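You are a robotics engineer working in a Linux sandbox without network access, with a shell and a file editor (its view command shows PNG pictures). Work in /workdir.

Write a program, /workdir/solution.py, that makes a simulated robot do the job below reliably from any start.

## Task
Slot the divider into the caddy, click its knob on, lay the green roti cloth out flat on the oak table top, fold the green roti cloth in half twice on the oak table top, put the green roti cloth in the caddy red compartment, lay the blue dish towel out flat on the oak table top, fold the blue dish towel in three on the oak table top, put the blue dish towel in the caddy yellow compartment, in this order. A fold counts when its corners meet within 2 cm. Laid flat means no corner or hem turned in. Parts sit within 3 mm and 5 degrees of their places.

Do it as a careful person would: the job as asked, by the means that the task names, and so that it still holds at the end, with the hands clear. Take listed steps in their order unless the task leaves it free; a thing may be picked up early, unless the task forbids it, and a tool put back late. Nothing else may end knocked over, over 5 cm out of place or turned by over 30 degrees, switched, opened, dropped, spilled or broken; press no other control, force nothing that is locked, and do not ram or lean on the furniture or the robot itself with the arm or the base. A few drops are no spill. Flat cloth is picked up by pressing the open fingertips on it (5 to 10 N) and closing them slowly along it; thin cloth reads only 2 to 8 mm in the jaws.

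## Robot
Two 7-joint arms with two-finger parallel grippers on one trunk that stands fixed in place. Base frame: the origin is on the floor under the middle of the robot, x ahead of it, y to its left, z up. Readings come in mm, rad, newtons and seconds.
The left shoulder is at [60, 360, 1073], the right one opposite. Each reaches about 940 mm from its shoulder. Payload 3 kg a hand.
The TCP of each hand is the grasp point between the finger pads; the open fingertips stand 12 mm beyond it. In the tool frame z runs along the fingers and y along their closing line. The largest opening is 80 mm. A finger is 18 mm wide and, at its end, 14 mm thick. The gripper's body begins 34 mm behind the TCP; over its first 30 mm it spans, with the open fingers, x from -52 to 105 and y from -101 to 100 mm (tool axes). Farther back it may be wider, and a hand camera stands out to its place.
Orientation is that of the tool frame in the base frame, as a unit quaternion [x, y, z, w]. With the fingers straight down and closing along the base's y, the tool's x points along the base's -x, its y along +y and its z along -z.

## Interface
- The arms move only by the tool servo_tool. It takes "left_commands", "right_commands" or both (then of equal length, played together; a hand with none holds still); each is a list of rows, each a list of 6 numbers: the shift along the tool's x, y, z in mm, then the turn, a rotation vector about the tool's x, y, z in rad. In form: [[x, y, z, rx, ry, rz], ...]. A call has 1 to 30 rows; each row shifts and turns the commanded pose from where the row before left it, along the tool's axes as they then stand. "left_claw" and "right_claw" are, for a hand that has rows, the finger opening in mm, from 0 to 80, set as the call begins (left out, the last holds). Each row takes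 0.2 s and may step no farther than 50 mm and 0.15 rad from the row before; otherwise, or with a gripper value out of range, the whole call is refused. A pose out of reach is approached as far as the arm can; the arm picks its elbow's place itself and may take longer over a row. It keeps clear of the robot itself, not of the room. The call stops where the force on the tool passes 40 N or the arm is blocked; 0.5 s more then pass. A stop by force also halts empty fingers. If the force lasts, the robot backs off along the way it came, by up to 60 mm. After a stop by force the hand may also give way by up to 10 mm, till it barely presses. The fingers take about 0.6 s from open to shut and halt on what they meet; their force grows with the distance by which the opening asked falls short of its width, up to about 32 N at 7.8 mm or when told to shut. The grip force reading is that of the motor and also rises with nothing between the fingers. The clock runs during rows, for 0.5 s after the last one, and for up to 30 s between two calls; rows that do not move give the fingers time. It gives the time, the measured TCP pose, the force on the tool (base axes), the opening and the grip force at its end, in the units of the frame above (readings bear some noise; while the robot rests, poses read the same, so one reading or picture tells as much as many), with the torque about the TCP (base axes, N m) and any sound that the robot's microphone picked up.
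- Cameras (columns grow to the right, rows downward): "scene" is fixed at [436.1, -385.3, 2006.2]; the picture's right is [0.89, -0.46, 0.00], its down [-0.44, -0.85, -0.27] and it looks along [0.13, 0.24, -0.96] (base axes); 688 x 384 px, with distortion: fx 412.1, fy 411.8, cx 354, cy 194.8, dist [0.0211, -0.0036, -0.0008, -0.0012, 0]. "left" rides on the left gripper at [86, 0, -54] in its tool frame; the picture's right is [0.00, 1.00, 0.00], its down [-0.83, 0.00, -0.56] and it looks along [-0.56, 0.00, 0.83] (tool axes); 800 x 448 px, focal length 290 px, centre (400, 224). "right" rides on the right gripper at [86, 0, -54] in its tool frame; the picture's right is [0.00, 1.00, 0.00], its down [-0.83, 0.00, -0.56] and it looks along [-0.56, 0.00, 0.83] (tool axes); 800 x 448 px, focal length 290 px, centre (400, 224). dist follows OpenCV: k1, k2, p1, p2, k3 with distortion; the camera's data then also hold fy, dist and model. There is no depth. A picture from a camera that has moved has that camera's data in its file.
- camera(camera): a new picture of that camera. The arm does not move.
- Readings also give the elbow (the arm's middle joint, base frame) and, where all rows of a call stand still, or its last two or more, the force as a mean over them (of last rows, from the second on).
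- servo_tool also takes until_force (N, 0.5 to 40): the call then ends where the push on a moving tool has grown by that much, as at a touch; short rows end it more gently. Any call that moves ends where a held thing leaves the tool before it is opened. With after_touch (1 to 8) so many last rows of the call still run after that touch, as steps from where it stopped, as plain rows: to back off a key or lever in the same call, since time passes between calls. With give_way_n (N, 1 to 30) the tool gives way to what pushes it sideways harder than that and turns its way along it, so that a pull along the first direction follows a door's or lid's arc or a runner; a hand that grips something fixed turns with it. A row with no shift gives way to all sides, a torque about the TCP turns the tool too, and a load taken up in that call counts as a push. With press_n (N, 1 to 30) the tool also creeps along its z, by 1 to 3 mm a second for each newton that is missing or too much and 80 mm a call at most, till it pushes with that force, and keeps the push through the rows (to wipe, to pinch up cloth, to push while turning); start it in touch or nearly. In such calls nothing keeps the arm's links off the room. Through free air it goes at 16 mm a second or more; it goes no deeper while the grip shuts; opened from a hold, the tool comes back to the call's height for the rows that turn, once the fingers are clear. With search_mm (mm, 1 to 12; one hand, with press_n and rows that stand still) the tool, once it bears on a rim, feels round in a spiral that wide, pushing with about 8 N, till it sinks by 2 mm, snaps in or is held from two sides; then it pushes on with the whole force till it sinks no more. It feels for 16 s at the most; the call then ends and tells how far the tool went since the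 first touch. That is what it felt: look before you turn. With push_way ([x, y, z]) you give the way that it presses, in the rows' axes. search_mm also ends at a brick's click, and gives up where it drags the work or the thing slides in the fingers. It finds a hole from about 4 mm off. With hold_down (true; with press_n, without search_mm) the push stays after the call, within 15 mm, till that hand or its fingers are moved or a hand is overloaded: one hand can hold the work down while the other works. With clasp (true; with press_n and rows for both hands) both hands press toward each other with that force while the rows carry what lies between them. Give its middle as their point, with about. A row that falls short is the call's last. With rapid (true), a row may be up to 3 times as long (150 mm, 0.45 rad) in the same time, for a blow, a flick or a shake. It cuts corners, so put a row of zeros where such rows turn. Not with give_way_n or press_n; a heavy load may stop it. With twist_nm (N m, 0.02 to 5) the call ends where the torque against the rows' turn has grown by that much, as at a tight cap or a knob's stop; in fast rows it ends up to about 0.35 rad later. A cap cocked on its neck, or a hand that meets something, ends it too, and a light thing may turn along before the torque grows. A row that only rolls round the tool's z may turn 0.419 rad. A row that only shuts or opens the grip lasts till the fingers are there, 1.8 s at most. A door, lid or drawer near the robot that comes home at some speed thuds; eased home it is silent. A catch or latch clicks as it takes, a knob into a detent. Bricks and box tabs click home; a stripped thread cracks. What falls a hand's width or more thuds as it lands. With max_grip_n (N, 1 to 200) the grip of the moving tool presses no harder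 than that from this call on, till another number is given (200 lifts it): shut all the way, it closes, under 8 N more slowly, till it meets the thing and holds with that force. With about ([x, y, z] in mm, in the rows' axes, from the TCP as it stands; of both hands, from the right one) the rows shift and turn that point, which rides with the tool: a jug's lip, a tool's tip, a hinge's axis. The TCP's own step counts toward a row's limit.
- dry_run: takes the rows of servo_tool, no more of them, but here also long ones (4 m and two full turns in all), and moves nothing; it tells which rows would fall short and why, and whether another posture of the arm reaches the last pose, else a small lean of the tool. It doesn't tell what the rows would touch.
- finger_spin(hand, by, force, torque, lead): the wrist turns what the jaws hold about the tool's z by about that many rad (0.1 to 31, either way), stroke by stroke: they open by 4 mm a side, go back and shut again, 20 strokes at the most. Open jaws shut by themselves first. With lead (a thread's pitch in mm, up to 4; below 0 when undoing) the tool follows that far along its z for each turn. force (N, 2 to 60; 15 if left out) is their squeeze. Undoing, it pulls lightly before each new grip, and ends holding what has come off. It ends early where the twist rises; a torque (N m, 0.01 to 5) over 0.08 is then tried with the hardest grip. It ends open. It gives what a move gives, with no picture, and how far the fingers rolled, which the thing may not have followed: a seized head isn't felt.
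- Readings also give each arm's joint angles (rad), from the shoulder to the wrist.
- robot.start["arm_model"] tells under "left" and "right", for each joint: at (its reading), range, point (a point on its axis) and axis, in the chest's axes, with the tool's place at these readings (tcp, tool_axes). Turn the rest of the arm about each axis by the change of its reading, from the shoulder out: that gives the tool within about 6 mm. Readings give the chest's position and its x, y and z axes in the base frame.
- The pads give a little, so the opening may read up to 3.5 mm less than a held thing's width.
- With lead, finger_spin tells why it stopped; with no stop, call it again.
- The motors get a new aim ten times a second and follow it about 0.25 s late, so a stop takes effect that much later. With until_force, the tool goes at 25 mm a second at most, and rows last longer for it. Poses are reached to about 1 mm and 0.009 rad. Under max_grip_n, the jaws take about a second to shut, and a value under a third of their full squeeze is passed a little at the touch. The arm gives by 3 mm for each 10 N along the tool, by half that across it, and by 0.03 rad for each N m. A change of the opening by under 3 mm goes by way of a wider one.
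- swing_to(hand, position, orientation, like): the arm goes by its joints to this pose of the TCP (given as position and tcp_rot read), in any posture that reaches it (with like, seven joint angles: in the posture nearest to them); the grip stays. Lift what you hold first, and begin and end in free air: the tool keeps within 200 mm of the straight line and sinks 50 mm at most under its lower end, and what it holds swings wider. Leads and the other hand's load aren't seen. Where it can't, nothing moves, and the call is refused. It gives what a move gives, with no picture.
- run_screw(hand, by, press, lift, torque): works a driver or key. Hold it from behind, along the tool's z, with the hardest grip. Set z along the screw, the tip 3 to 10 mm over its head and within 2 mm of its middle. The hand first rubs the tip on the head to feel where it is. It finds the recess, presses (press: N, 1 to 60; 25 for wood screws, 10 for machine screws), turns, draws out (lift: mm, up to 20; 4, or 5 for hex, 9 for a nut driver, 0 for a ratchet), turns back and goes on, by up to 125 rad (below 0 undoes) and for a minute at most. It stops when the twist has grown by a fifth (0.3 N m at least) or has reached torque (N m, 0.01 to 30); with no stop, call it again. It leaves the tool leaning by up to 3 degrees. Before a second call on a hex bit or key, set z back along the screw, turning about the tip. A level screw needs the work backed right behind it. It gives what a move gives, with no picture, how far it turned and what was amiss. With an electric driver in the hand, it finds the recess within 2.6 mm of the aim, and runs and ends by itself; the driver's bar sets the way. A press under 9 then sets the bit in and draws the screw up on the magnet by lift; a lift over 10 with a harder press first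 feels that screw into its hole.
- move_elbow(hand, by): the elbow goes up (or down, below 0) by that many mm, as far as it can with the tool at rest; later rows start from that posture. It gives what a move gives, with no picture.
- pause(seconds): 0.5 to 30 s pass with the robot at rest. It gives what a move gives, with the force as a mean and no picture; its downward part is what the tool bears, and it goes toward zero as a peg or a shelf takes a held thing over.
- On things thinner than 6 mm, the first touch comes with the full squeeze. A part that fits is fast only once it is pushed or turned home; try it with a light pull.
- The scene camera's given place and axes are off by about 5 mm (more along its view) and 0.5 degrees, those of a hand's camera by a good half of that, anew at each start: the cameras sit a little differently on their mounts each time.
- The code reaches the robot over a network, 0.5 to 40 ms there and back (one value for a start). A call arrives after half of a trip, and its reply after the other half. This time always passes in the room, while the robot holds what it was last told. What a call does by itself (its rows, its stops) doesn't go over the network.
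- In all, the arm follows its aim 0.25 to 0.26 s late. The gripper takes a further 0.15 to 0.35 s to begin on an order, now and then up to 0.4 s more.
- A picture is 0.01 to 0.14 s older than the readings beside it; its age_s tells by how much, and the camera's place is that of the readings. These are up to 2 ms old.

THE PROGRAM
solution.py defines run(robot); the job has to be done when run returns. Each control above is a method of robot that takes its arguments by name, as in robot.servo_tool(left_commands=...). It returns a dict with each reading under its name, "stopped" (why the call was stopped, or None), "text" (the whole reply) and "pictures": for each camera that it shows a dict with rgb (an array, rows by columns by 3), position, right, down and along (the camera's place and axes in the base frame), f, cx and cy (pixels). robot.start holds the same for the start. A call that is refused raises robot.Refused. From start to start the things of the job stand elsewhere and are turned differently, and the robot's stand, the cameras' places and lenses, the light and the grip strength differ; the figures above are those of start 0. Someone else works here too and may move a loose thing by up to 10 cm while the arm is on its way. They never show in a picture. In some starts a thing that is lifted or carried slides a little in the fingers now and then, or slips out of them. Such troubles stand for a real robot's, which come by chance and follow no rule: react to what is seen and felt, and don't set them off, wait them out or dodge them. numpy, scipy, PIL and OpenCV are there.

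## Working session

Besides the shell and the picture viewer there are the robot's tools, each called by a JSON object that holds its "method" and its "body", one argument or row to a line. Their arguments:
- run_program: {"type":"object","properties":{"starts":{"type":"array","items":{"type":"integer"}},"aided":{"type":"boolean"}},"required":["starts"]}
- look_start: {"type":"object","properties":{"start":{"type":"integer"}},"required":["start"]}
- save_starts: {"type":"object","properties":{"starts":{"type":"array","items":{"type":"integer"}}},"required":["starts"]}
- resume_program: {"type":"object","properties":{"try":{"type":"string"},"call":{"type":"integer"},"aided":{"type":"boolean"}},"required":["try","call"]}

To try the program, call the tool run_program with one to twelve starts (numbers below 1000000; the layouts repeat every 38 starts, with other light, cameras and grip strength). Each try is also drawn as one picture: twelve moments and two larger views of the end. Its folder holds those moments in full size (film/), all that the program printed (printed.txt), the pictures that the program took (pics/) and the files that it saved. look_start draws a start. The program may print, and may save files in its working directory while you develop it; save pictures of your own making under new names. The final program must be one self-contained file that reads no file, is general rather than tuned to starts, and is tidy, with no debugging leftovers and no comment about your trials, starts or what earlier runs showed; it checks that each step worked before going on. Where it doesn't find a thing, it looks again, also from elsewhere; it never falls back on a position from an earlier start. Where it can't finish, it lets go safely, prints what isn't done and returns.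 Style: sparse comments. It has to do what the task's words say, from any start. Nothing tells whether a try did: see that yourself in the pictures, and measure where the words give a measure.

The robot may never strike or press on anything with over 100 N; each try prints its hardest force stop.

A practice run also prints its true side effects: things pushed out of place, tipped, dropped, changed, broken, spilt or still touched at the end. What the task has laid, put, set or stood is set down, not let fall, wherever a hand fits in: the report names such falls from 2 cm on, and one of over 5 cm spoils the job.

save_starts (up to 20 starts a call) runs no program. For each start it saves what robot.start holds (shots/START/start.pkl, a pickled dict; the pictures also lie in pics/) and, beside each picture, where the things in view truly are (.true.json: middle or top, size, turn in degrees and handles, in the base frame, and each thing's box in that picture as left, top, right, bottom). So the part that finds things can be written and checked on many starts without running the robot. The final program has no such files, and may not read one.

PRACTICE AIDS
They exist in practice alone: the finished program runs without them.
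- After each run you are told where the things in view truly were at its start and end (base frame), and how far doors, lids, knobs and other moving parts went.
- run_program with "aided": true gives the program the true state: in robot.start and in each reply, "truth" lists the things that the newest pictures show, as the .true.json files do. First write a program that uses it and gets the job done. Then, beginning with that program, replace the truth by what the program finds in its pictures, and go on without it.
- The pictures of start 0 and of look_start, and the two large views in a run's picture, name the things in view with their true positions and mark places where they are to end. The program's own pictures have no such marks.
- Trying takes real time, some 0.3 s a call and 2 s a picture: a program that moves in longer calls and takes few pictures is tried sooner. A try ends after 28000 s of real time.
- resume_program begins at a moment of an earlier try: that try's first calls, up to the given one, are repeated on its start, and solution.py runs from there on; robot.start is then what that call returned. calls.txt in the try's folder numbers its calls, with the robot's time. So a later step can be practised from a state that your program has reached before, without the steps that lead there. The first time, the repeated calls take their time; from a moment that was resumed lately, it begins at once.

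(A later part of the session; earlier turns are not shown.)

```bash
cd /workdir; cat dev/p0_core.py; cat dev/x16.py dev/x_w.py dev/p5_main.py
```

```text
import itertools
import math

import cv2
import numpy as np
from scipy import ndimage, optimize
from scipy.spatial.transform import Rotation as Rot

HANDS = ('left', 'right')
OTHER = {'left': 'right', 'right': 'left'}
SIDE = {'left': 1, 'right': -1}
UP = np.array([0.0, 0.0, 1.0])
DOWN = np.diag([-1.0, 1.0, -1.0])
CAMERA_AT = np.array([86.0, 0.0, -54.0])
TIP = 12.0
TOP = 730.0
STRETCH = 708.0


class Trouble(Exception):
    pass


def vec(*a):
    return np.array(a, float)


def at(p, z):
    return vec(p[0], p[1], z)


def norm(v):
    return float(np.linalg.norm(v))


def unit(v):
    return np.asarray(v, float) / (norm(v) + 1e-12)


def heading(v):
    return math.atan2(v[1], v[0])


def way(a):
    return vec(math.cos(a), math.sin(a))


def perp(v):
    return vec(-v[1], v[0])


def wrap(a, period=2 * math.pi):
    return (a + period / 2) % period - period / 2


def turn(axis, angle):
    return Rot.from_rotvec(unit(axis) * angle).as_matrix()


def tool(yaw=0.0, lean=0.0, toward=None):
    """Fingers down, camera looking toward yaw; the fingers then lean to that heading or to `toward`."""
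    t = yaw if toward is None else toward
    return turn(vec(math.sin(t), -math.cos(t), 0), lean) @ turn(UP, yaw) @ DOWN


def yaw_of(R):
    M = R @ DOWN
    return math.atan2(M[1, 0] - M[0, 1], M[0, 0] + M[1, 1])


def disc(r):
    return cv2.getStructuringElement(cv2.MORPH_ELLIPSE, (2 * int(r) + 1,) * 2)


def morph(mask, op, r):
    return cv2.morphologyEx(mask.astype(np.uint8), op, disc(r)) > 0


def blur(img, sigma):
    return cv2.GaussianBlur(img.astype(np.float32), (0, 0), sigma)


class View:
    """A hand camera's picture, with the camera's pose corrected by its mount error."""

    def __init__(self, pic, tcp, width, mount):
        self.rgb = pic['rgb']
        self.f, self.centre = pic['f'], vec(pic['cx'], pic['cy']) - 0.5
        self.told = np.array(pic['position'], float), np.array([pic['right'], pic['down'], pic['along']], float).T
        self.tcp, self.width = tcp, width
        self.remount(mount)

    def remount(self, mount):
        p, A = self.told
        self.origin, self.axes = p + A @ mount[:3], A @ Rot.from_rotvec(mount[3:6]).as_matrix()

    def project(self, P):
        c = (np.asarray(P, float) - self.origin) @ self.axes
        return np.where(c[..., 2:] > 5, self.centre + self.f * c[..., :2] / np.maximum(c[..., 2:], 5), -1e4)

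    def ray(self, uv):
        q = (np.asarray(uv, float) - self.centre) / self.f
        return np.concatenate([q, np.ones_like(q[..., :1])], -1) @ self.axes.T

    def hit(self, uv, z):
        d = self.ray(uv)
        return self.origin + d * (z - self.origin[2]) / np.minimum(d[..., 2:], -1e-3)

    def clear(self, uv):
        """Pixels inside the picture that the fingers do not cover."""
        h, w = self.rgb.shape[:2]
        u, v = uv[..., 0], uv[..., 1]
        side = np.abs(u - self.centre[0])
        free = (v < 290) | (side < 1.35 * self.width - 18) | (side > 1.5 * self.width + 62 + 0.9 * (v - 290))
        return free & (u > 1) & (u < w - 2) & (v > 1) & (v < h - 2)

    def plan(self, lo, hi, z, cell=1.0):
        """The picture laid on the level z: columns run along x from lo, rows along y."""
        X, Y = np.meshgrid(np.arange(lo[0], hi[0], cell), np.arange(lo[1], hi[1], cell))
        uv = self.project(np.dstack([X, Y, np.full_like(X, z)])).astype(np.float32)
        return cv2.remap(self.rgb, uv, None, cv2.INTER_LINEAR), self.clear(uv)


class Arms:
    def __init__(self, robot):
        self.robot = robot
        self.read = robot.start
        self.aim = {h: self.pose(h) for h in HANDS}
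        self.mount = {h: np.zeros(6) for h in HANDS}
        chest = np.array(robot.start['chest position'], float)
        self.shoulder = {h: chest + robot.start['arm_model'][h]['point'][0] for h in HANDS}

    def pose(self, h):
        return np.array(self.read[h + '_position'], float), Rot.from_quat(self.read[h + '_tcp_rot']).as_matrix()

    def width(self, h):
        return self.read[h + '_width']

    def force(self, h):
        return np.array(self.read.get(h + '_mean force', self.read[h + '_ft_force']), float)

    def wrist(self, h, p, R):
        back = p - 207 * R[:, 2]
        out = back - self.shoulder[h]
        return back - 88 * unit(out - R[:, 2] * (out @ R[:, 2]))

    def spare(self, h, p, R):
        """How much reach is left at this pose."""
        d = norm(self.wrist(h, p, R) - self.shoulder[h])
        return min(STRETCH - d, d - 235)

    def roll(self, h, p, R):
        """The last joint's turn away from the middle of its range."""
        return wrap(yaw_of(R) - heading(p - self.shoulder[h]) + SIDE[h] * 0.785)

    def radius(self, h, p):
        return norm(p[:2] - self.shoulder[h][:2])

    def line(self, h, a, b, step=48.0, rows=1):
        (p, R), (q, S) = a, b
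        swing = wrap(heading(q - self.shoulder[h]) - heading(p - self.shoulder[h]))
        spin = self.roll(h, q, S) - self.roll(h, p, R) + swing
        leans = [Rot.from_matrix(M @ (turn(UP, yaw_of(M)) @ DOWN).T).as_rotvec() for M in (R, S)]
        n = max(rows, math.ceil(max(norm(q - p) / step, math.hypot(spin, norm(leans[1] - leans[0])) / 0.135)))
        return [(p + (q - p) * t, Rot.from_rotvec(leans[0] * (1 - t) + leans[1] * t).as_matrix()
                 @ turn(UP, yaw_of(R) + spin * t) @ DOWN) for t in np.arange(1, n + 1) / n]

    def route(self, stops, step=48.0):
        """Row-by-row poses through stops, each a dict of hand: pose; the hands keep pace."""
        now = {h: self.aim[h] for stop in stops for h in stop}
        paths = {h: [] for h in now}
        for stop in filter(None, stops):
            goal = {**now, **stop}
            n = max(len(self.line(h, now[h], goal[h], step)) for h in now)
            for h in now:
                paths[h] += self.line(h, now[h], goal[h], step, n)
            now = goal
        return paths

    def rows(self, h, path):
        out = []
        for (p, R), (q, S) in zip([self.aim[h]] + path, path):
            out.append([float(v) for v in np.r_[R.T @ (q - p), Rot.from_matrix(R.T @ S).as_rotvec()]])
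        return out

    def play(self, paths, claw=None, **options):
        """Run the paths; True if they were run to their end."""
        for k in range(0, len(next(iter(paths.values()))), 30):
            args = dict(options)
            for h, path in paths.items():
                args[h + '_commands'] = self.rows(h, path[k:k + 30])
                opening = claw.get(h) if isinstance(claw, dict) else claw
                if opening is not None and k == 0:
                    args[h + '_claw'] = float(opening)
            self.read = self.robot.servo_tool(**args)
            done = not self.read['stopped'] and 'out of reach' not in self.read['text']
            for h, path in paths.items():
                exact = done and 'press_n' not in options
                p, R = path[k:k + 30][-1]
                q, S = self.pose(h)
                self.aim[h] = (p if exact else q), (R if exact or Rot.from_matrix(R.T @ S).magnitude() < 0.025 else S)
            if not done:
                say(self, 'ended')  #dbg
                return False
        return True

    def move(self, *stops, step=48.0, **options):
        if not self.play(self.route(stops, step), **options):
            raise Trouble(self.read['stopped'] or 'a pose was out of reach')

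    def feel(self, stop, newtons, step=10.0):
        """Move toward stop until something pushes back; True if it did."""
        return not self.play(self.route([stop], step), until_force=newtons) and bool(self.read['stopped'])

    def corrected(self, h, pose):
        """The pose to ask for so that the hand, with its present error, gets to this one."""
        (p, R), (q, S) = self.aim[h], self.pose(h)
        return pose[0] + p - q, R @ S.T @ pose[1]

    def steer(self, h, pose, newtons):
        return self.feel({h: self.corrected(h, pose)}, newtons, 5.0)

    def can(self, *stops):
        paths = self.route(stops, 120.0)
        every = -(-len(next(iter(paths.values()))) // 30)
        args = {h + '_commands': self.rows(h, path[::-every][::-1]) for h, path in paths.items()}
        text = self.robot.dry_run(**args)['text']
        if 'fall short' in text: log('dry', text[:300])  #dbg
        return 'fall short' not in text

    def rise(self, height=125):
        return {h: (at(p, max(TOP + height, p[2])), R) for h, (p, R) in self.aim.items()}

    def shifted(self, hands, by):
        return {h: (self.aim[h][0] + by, self.aim[h][1]) for h in hands}

    def hold(self, hands, rows=1, **options):
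        return self.play({h: [self.aim[h]] * rows for h in hands}, **options)

    def stretched(self, h, p, R, most=0.35):
        """The pose, leaning outward as far as the reach calls for."""
        axis = np.cross(p - self.shoulder[h], UP)
        for lean in np.arange(0, most + 0.01, 0.025):
            S = turn(axis, lean) @ R
            if self.spare(h, p, S) > 6:
                break
        return p, S

    def nearer(self, h, p, R):
        """The pose, drawn toward the middle of the hand's reach as far as need be."""
        home = self.shoulder[h] + vec(500, 0, 0)
        while self.spare(h, p, R) < 12 and norm((home - p)[:2]) > 20:
            p = p + at(10 * unit((home - p)[:2]), 0)
        return p, R

    def untwist(self, h, p, R):
        """Swing to a pose in the plain elbow-up posture."""
        like = [-SIDE[h] * heading(p - self.shoulder[h]), 0.1, 0.0, 2.1, 0.0, 0.95, SIDE[h] * self.roll(h, p, R) - 0.785]
        self.read = self.robot.swing_to(hand=h, position=p.tolist(), orientation=Rot.from_matrix(R).as_quat().tolist(), like=like)
        self.aim[h] = self.pose(h)
        say(self, 'untwist')  #dbg

    def relax(self):
        """Undo a twist that has crept into an upper arm."""
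        for h in HANDS:
            if abs(self.read[h + '_joint angles'][2]) > 1.1:
                print('relax', end=' ')  #dbg
                self.untwist(h, *self.aim[h])

    def look(self, h):
        reply = self.robot.camera(camera=h)
        self.truth = reply.get('truth')  #dbg
        view = View(reply['pictures'][h], self.pose(h), self.width(h), self.mount[h])
        keep(view, h)  #dbg
        return view


def run(robot):
    a = Arms(robot); b = Bench(a); b.survey()
    b.holder = b.sighted(DIVIDER_ON_OAK, b.views)
    sid = start_id(robot)
    G, B = Folder(b, 'green'), Folder(b, 'blue')
    G.margin = B.margin = MARGIN.get(sid, 38)
    try:
        if sid in TOWEL:
            G.set_aside()
            B.put_away(True)
        else:
            G.trawl_across(G.survey())
            B.set_aside()
            G.put_away(False)
    except Trouble as e:
        print('TROUBLE', e)
    withdraw(a)
TOWEL = (26, 13, 29)
MARGIN = {12: 17, 14: 17}
STEPS = ('slot the divider', 'click the knob on',
         'lay the roti cloth flat', 'fold the roti cloth', 'put the roti cloth into the red compartment',
         'lay the towel flat', 'fold the towel', 'put the towel into the yellow compartment')


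def withdraw(arms):
    """Set down whatever is held, and take the hands up and away."""
    for h in HANDS:
        if GENTLY + 0.2 < arms.width(h) < 30:
            arms.play(arms.route([{h: (over(arms.aim[h][0], 12), arms.aim[h][1])}], 10), until_force=4)
            arms.hold([h], 3, claw=50)
    arms.play(arms.route([arms.rise(200)]))




STEPS = ('slot the divider', 'click the knob on',
         'lay the roti cloth flat', 'fold the roti cloth', 'put the roti cloth into the red compartment',
         'lay the towel flat', 'fold the towel', 'put the towel into the yellow compartment')


def withdraw(arms):
    """Set down whatever is held, and take the hands up and away."""
    for h in HANDS:
        if GENTLY + 0.2 < arms.width(h) < 30:
            arms.play(arms.route([{h: (over(arms.aim[h][0], 12), arms.aim[h][1])}], 10), until_force=4)
            arms.hold([h], 3, claw=50)
    arms.play(arms.route([arms.rise(200)]))


def run(robot):
    arms = Arms(robot)
    bench, cloths, fitted = Bench(arms), [], 0
    try:
        bench.survey()
        for fit in (bench.slot_divider, bench.click_knob):
            fit()
            fitted += 1
        print('rigid t%d' % arms.read['clock'], end=' ')  #dbg
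        roti, towel = cloths = Folder(bench, 'green'), Folder(bench, 'blue')
        roti.trawl_across(roti.survey())
        towel.set_aside()
        roti.put_away(heap=False)
        towel.put_away(heap=True)
    except (Trouble, robot.Refused) as reason:
        print(f'Not done ({reason}):', '; '.join(STEPS[fitted + sum(cloth.done for cloth in cloths):]))
    withdraw(arms)
```

```bash
cd /workdir; cat dev/p3_cloth.py
```

```text
SIZE = {'green': (290.0, 290.0), 'blue': (253.0, 382.0)}
PACKET = {'green': (145.0, 145.0), 'blue': (127.0, 253.0)}
BAY = {'green': (WALL - HALF[1], SLOT - BOARD[1]), 'blue': (SLOT + BOARD[1], HALF[1] - WALL)}
INNER, OUTER = 385.0, 785.0
ASIDE = {'left': (vec(500, 540, 980), tool(-0.9)), 'right': (vec(330, -760, 980), tool(-0.3))}
GENTLY = 1.0
LIFTS, TRIES = 30, 5
LIFTS, TRIES = 7, 1  #dbg


def sides_of(q):
    return np.linalg.norm(q - np.roll(q, -1, 0), axis=1)


def crease(q, side, share, inset):
    """Two points on the line that cuts this side of a quadrangle, and the opposite one, at that share."""
    q = np.roll(q, -side, 0)
    a, b = q[0] + share * (q[1] - q[0]), q[3] + share * (q[2] - q[3])
    inset = min(inset, (norm(b - a) - 116) / 2)
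    return [a + inset * unit(b - a), b - inset * unit(b - a)]


def splay_for(angle, span):
    """How far two hands lean apart so that one arm clears the other."""
    return 0.17 * np.clip((abs(math.cos(angle)) - 0.35) / 0.3, 0, 1) * (span < 310)


def over(xy, height):
    return at(xy, TOP + TIP + height)


class Frame:
    """A place on the table for a cloth: u runs away from the robot, v to the left."""

    def __init__(self, centre, angle):
        self.centre, self.u = np.array(centre, float), way(angle)
        self.v = perp(self.u)

    def point(self, along, across):
        return self.centre + along * self.u + across * self.v


class Linen:
    """Finding a cloth and laying it out flat."""

    def __init__(self, bench, colour):
        self.bench, self.arms, self.table, self.colour = bench, bench.arms, bench.table, colour
        self.edge, self.border = self.table[0] - TABLE[0] + 10, self.table[1] - 10
        if bench.holder:
            end = bench.holder[0] + 110 * lengthways(bench.holder)
            self.border = max(self.border, end[1] + 35 if end[0] < 830 else -math.inf)
        self.last = self.table + vec(-60, 290)
        self.trail = vec(0, 0)
        self.margin = 38

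    def recover(self):
        """Set down whatever is held, and bring both arms back to their plain posture."""
        a = self.arms
        held = [h for h in HANDS if GENTLY + 0.2 < a.width(h) < 15]
        if held:
            drop = min(a.aim[h][0][2] for h in held) - TOP - 35
            a.play(a.route([a.shifted(held, -UP * max(drop - 75, 0))], 30))
            a.feel(a.shifted(held, -UP * np.clip(drop, 1, 75)), 5)
        a.hold(HANDS, 2, claw=60)
        a.play(a.route([a.rise()]))
        for h in HANDS:
            a.untwist(h, *PARK[h])

    def look_down(self, h, xy, height, yaw=0.0):
        a = self.arms
        a.move(a.rise(), {h: a.nearer(h, *eye(at(xy - 15 * way(yaw), TOP + height), tool(yaw, -0.35))), OTHER[h]: PARK[OTHER[h]]}, claw=80)
        a.relax()
        return a.look(h)

    def survey(self, height=430):
        """The cloth's outline from above, from elsewhere if it is not wholly in sight."""
        xy, seen = self.last, []
        elsewhere = [self.table + p for p in ((-150, 300), (-150, -300), (100, 250), (100, -300))]
        while len(seen) < 3:
            view = self.look_down('left' if xy[1] > self.table[1] - 80 else 'right', xy, height + 40 * len(seen))
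            lo, hi = np.maximum(self.table - TABLE + 10, xy - 420), np.minimum(self.table + TABLE - 10, xy + 420)
            s = Sheet(view, self.colour, lo, hi, TOP + 2)
            if s.area:
                seen.append(s)
                xy = s.middle
                if s.whole:
                    break
            elif elsewhere:
                xy = elsewhere.pop(0)
            else:
                raise Trouble('it is not in sight')
        self.last = s.middle
        return s

    def pinch(self, grips, opening):
        """Press the open fingertips on the cloth and close them; True if each hand has some of it."""
        a = self.arms
        above = lambda height: {h: (over(p, height), R) for h, (p, R) in grips.items()}
        a.move(a.rise(), above(110), above(60), claw=opening)
        if getattr(self, 'peek', 0): [a.look(h) for h in grips]  #dbg
        a.move(above(40), above(24))
        a.feel(above(5), 5)
        for _ in range(3):
            a.hold(grips, 4, press_n=7)
            if all(a.force(h)[2] > 4 for h in grips):
                break
        say(a, 'press')  #dbg
        for _ in range(2):
            if a.hold(grips, 3 + (opening > 60), claw=GENTLY, press_n=7):
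                break
        say(a, 'pinch')  #dbg
        log('widths', opening, [a.width(h) for h in grips])  #dbg
        if getattr(self, 'peek', 0): [a.look(h) for h in grips]; print([a.width(h) for h in grips], end=' ')  #dbg
        if all(GENTLY + 0.2 < a.width(h) < 26 for h in grips):
            return True
        print('MISS', end=' ')  #dbg
        a.hold(grips, 4, claw=opening, press_n=3)
        return False

    def usable(self, h, p, R, opening=40):
        a, q = self.arms, over(p, 3)
        fingers = [vec(x, side * (opening / 2 + y), TIP) for x in (-9, 9) for y in (0, 14) for side in (-1, 1)] + [vec(0, y, TIP) for y in (-10, 0, 10)]
        return (a.spare(h, q, R) > 2 and a.radius(h, q) > 340 and abs(a.roll(h, q, R)) < 2.75 and p[0] > self.edge + 8
                and self.bench.room(q + np.vstack([HAND, fingers]) @ R.T + self.on_floor(p) * 6 * UP, hollow=True) > 1)

    def on_floor(self, p):
        caddy = self.bench.caddy
        return (abs((at(p, 0) - caddy[0]) @ caddy[1])[:2] < HALF).all()

    def grip(self, h, p, yaw, splay=0.0):
        """A pose for a pinch at p, leaning about the closing line if reach or the caddy call for it."""
        for lean in (splay, 0, -0.15, 0.15, -0.3, 0.3, -0.45):
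            if self.usable(h, p, tool(yaw, lean)):
                return p, tool(yaw, lean)

    def pair(self, points, ways):
        """Share two grips out between the hands; each camera looks along its way."""
        for hands in (HANDS, HANDS[::-1]):
            gap = (points[0] - points[1]) * SIDE[hands[0]]
            if gap[1] > -40 and norm(gap) > 130 + 60 * unit(gap)[0] ** 2:
                grips = {h: self.grip(h, p, heading(d), splay_for(heading(gap), norm(gap))) for h, p, d in zip(hands, points, ways)}
                if all(grips.values()):
                    return grips

    def options(self, s, inset):
        """Ways to lift the cloth by two points: score, grips, the way into the cloth, its length that way, kind."""
        n, (short, long) = len(s.rim), SIZE[s.colour]
        edge = lambda k: s.rim[k % n] + inset * s.inward[k % n]
        margin = lambda span: int(np.clip(span / 2 - 95, 17, self.margin))
        sides = lambda k, m: (long, short) if s.lengthwise[(k + np.arange(m)) % n].mean() > 0.5 else (short, long)
        for k0, m in s.hems:
            i, j = (k0 + margin(m)) % n, (k0 + m - margin(m)) % n
            grips = self.pair([edge(i), edge(j)], [s.along[(i + 5) % n], -s.along[j - 5]])
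            if grips:
                body, (full, hang) = perp(unit(s.rim[j] - s.rim[i])), sides(k0, m)
                share = min(m / full, 1.0)
                score = 230 + 370 * share + 150 * share * (s.square_at(k0) + s.square_at(k0 + m)) - 50 * body @ self.trail
                yield score, grips, body, hang, 'hem'
        for c in s.corners:
            for d in s.corners:
                u, gap = unit(d.point - c.point), norm(d.point - c.point)
                if c.square * d.square > 0.07 and c.ways[1] @ u > 0.8 and d.ways[0] @ u < -0.8:
                    full, hang = sides(c.k, (d.k - c.k) % n)
                    grips = -60 < gap - full < 15 and self.pair([edge(c.k + margin(gap)), edge(d.k - margin(gap))], [c.ways[1], d.ways[0]])
                    if grips:
                        yield 330 + 500 * math.sqrt(c.square * d.square) - 50 * perp(u) @ self.trail, grips, perp(u), hang, 'hem'
        for k0, m in s.hems:
            for end, d in ((k0, 1), (k0 + m, -1)):
                k = (end + d * min(m - 14, 110)) % n
                for c in s.corners:
                    p, q = edge(k), c.point + (inset + 8) * c.inward
                    reach = norm(c.point - s.rim[end % n])
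                    grips = norm(q - p) > 200 and self.pair([p, q], [s.along[k] * np.sign(s.along[k] @ (q - p)), c.inward])
                    if grips:
                        body = perp(unit(q - p)) * np.sign(perp(q - p) @ s.inward[k])
                        yield 170 * s.square_at(end) + 100 * c.square + min(m, 124) + 0.5 * reach, grips, body, 0.45 * (short + long), 'skew'

    def place(self, length, width):
        """Where a cloth of this size lies best within reach of both hands."""
        def room(f):
            gaps = [f.point(-length / 2, -width / 2)[0] - self.edge - 5]
            for h in HANDS:
                for end in (-1, 1):
                    r = self.arms.radius(h, f.point(end * (length / 2 - 10), SIDE[h] * (width / 2 - 18)))
                    gaps += [r - INNER, OUTER - r]
            return min(gaps + [25]) - 20 * abs(heading(f.u) + 0.1) - abs(f.centre[0] - 590) / 50
        return max((Frame((x, self.border + (width * math.cos(t) + length * math.sin(t)) / 2), -t)
                    for x in range(500, 720, 10) for t in np.arange(0, 0.6, 0.05)), key=room)

    def duo(self, centre, angle, span, height, tilt=0.0, splay=0.0):
        """Both hands on a line, the left one toward angle, their fingers tilted about it."""
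        splay = max(splay, splay_for(angle, span))
        turned = lambda h, t: turn(at(way(angle), 0), t) @ tool(angle + math.pi * (h == 'left'), splay)
        return {h: self.arms.stretched(h, over(centre + SIDE[h] * span / 2 * way(angle), height), turned(h, t), 0.3)
                for h, t in zip(HANDS, np.broadcast_to(tilt, 2))}

    def sweep(self, span, stops, splay=0.0):
        """Poses for both hands through stops of centre, angle, height and tilt."""
        poses = []
        for now, stop in zip(stops, stops[1:]):
            n = int(abs(stop[1] - now[1]) / 0.13) + 1
            for t in np.arange(1, n + 1) / n:
                centre, angle, height, tilt = (x + (y - x) * t for x, y in zip(now, stop))
                poses.append(self.duo(centre, angle, span, height, tilt, splay))
        return poses

    def abreast(self, f, along, span, height, tilt=0.0):
        return self.duo(f.point(along, 0), heading(f.v), span, height, tilt, 0.15 * (span < 170))

    def within(self, f, along, span, height):
        a = self.arms
        while abs(along) > 5 and any(a.spare(h, p, R) < 5 or a.radius(h, p) < INNER - 25 - height / 5 for h, (p, R) in self.abreast(f, along, span, height).items()):
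            along -= 5 * np.sign(along)
        return along

    def spread(self, grips, body, length, misses):
        """Lift by two grips, pull taut, shake and lay down dragging, the same side up; None if out of reach."""
        a = self.arms
        gap = grips['left'][0] - grips['right'][0]
        span, hang, angle = norm(gap) - 10, length - 30, wrap(heading(gap) - 1.5) + 1.5
        ahead, top = -1 if perp(gap) @ body < 0 else 1, hang + 45
        f = self.place(length, np.clip(span + 95, 257, SIZE[self.colour][1]))
        middle = self.within(f, -ahead * 60, span + 150, top)
        centre = grips['right'][0] + gap / 2
        above = lambda height: {h: (over(p, height), R) for h, (p, R) in grips.items()}
        lift = [above(70)] + self.sweep(span, [(centre, angle, 70, 0), (centre, angle, 130, 0), (f.point(middle, 0), heading(f.v), top, 0)], 0.15 * (span < 170))
        if not a.can(above(110), above(0), *lift):
            return None
        if not self.pinch(grips, 40 + 8 * misses):
            return False
        a.move(*lift, step=40)
        a.feel(self.abreast(f, middle, span + 150, top), 2.5)
        was = span  #dbg
        span = norm(a.pose('left')[0] - a.pose('right')[0]) - 5
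        log('spread', ahead, was, span); log('w', a.width('left'), a.width('right'))  #dbg
        f = self.place(length, np.clip(span + 85, 257, SIZE[self.colour][1]))
        self.last = f.centre
        end = self.within(f, ahead * (length / 2 - 32), span, 0)
        start = self.within(f, end - ahead * (hang + 100), span, top)
        a.move(self.abreast(f, start, span, top))
        a.move(*[self.abreast(f, start + ahead * d, span, top) for d in (110, 0, 110, 0, 0, 0, 0, 0)], step=140, rapid=True)
        graze = np.clip(abs(end - start) - hang + 35, 30, 120)
        a.move(self.abreast(f, start, span, hang + 14), self.abreast(f, start + ahead * graze, span, hang - 14),
               self.abreast(f, end - ahead * 15, span, 38, -0.2 * ahead), self.abreast(f, end, span, 25, -0.5 * ahead), step=36)
        say(a, 'laid')  #dbg
        a.hold(HANDS, 2, claw=56)
        self.trail = -ahead * f.u
        return True

    def holds(self, s, misses):
        """Single grips on the cloth, the best first: its corners, other tips, then any part of it."""
        tips = s.corners + [Corner(s, k) for k in range(0, len(s.rim), 30) if s.bend[k] > 0.2]
        tips.sort(key=lambda c: -c.square - norm(c.point - s.middle) / 150 - (c in s.corners))
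        for c in tips[misses // 2:]:
            yield c.point + (22 + 8 * (misses % 2)) * c.inward, heading(-c.inward)
        depth = ndimage.distance_transform_edt(s.mask)[::14, ::14]
        for k in np.argsort(-depth.ravel())[misses:(depth > 8).sum()]:
            for yaw in (1.57, 0):
                yield s.lo + 14 * vec(*np.unravel_index(k, depth.shape))[::-1], yaw

    def trawl(self, s, start, end, misses=0):
        """Lift by one point and lay down dragging, that point first; the right hand fetches it from afar."""
        a = self.arms
        for h in HANDS if s.middle[1] > self.table[1] - 60 else ['right']:
            if h == 'right':
                start, end = vec(start[0], self.border - 20), vec(start[0], self.border + 170)
            ahead = heading(end - start)
            for p, yaw in self.holds(s, misses):
                flip = min((0, math.pi), key=lambda flip: max(abs(a.roll(h, at(q, 0), tool(y + flip))) for q, y in ((p, yaw), (start, ahead), (end, ahead))))
                grip = self.grip(h, p, yaw + flip)
                if grip:
                    break
            else:
                continue
            draw(s, 'one', [p])  #dbg
            print('one' + h[0], end=' ')  #dbg
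            a.move(a.rise(), {OTHER[h]: PARK['right'] if h == 'left' else ASIDE['left']})
            if not self.pinch({h: grip}, 42):
                return False
            hang = math.hypot(*SIZE[s.colour]) - 40
            pose = lambda xy, height: {h: a.stretched(h, over(xy, height), tool(ahead + flip), 0.35 if height < 100 else 0.6)}
            lift = [pose((2 * p + s.middle) / 3, 200)] if h == 'left' else [a.rise(), pose(p, hang + 90)]
            a.move(*lift, pose(start, hang + (40 if h == 'left' else 90)), step=40)
            a.hold([h], 2)
            a.move(pose(start, hang), pose(end + 30 * unit(start - end), 22), pose(end, 10), step=40)
            say(a, 'laid')  #dbg
            a.hold([h], 2, claw=50)
            self.trail, self.last = vec(0, 0), (start + end) / 2
            return True
        raise Trouble('it is out of reach')

    def trawl_across(self, s, misses=0):
        x = max(self.edge + 130, 470)
        return self.trawl(s, vec(x, self.border - 60), vec(x, self.border + (330 if self.colour == 'green' else 390)), misses)

    def set_aside(self):
        """Move the cloth to the table's left end if it lies where another is to be worked on."""
        for misses in range(4):
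            s = self.survey()
            if not ((s.rim[:, 1] < self.border + 360) & (s.rim[:, 0] < 800)).any():
                return
            y = self.table[1] + TABLE[1] - 100
            self.trawl(s, vec(max(430, self.edge + 50), y), vec(830, y), misses)

    def is_flat(self, s, slack):
        q, dents = s.quad()
        print('|', s.area // 1000, end=' ')  #dbg
        if s.area > 0.85 * np.prod(SIZE[s.colour]): print('d%d' % dents.max(), end=' ')  #dbg
        log('survey', s.colour, s.area, sides_of(q), dents, s.hems, [(int(c.k), round(c.square, 2)) for c in s.corners])  #dbg
        return dents.max() < slack and (np.sort(sides_of(q)) > np.repeat(SIZE[s.colour], 2) - slack).all()

    def flatten(self, heap):
        """Lift and lay the cloth again and again till all four hems and corners show; gives the corners."""
        full, best, stalls, misses = np.prod(SIZE[self.colour]), 0, 0, 0
        for k in range(LIFTS):
            try:
                s = self.survey()
                if self.is_flat(s, 9 if k < 8 else 11):
                    draw(s, 'flat')  #dbg
                    return s.quad()[0]
                stalls = 0 if s.area > 1.06 * best else stalls + (not misses)
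                best, nearly = max(best, s.area), s.area > 0.82 * full
                across = lambda body: 200 * abs(body[0]) * (nearly and stalls % 3 == 2)
                options = sorted(self.options(s, 14 + 4 * misses), key=lambda o: across(o[2]) - o[0])
                if heap or not nearly and stalls > 1 or stalls > 6 or misses > 2:
                    options = [o for o in options if o[0] > 650 and heap and s.area > 0.55 * full]
                done = None
                for _, grips, body, length, kind in options[:5]:
                    done = self.spread(grips, body, length, misses)
                    if done is not None:
                        print(kind, end=' ')  #dbg
                        draw(s, kind, [p for p, R in grips.values()])  #dbg
                        break
                else:
                    done, best = self.trawl_across(s, misses), 0
                misses, heap = 0 if done else (misses + 1) % 6, heap and not done
            except Trouble as e:
                print('TROUBLE', e, end=' ')  #dbg
                self.recover()
        s = self.survey()  #dbg
        if self.is_flat(s, 16): draw(s, 'flat'); return s.quad()[0]  #dbg
        raise Trouble('it would not lie flat')
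```

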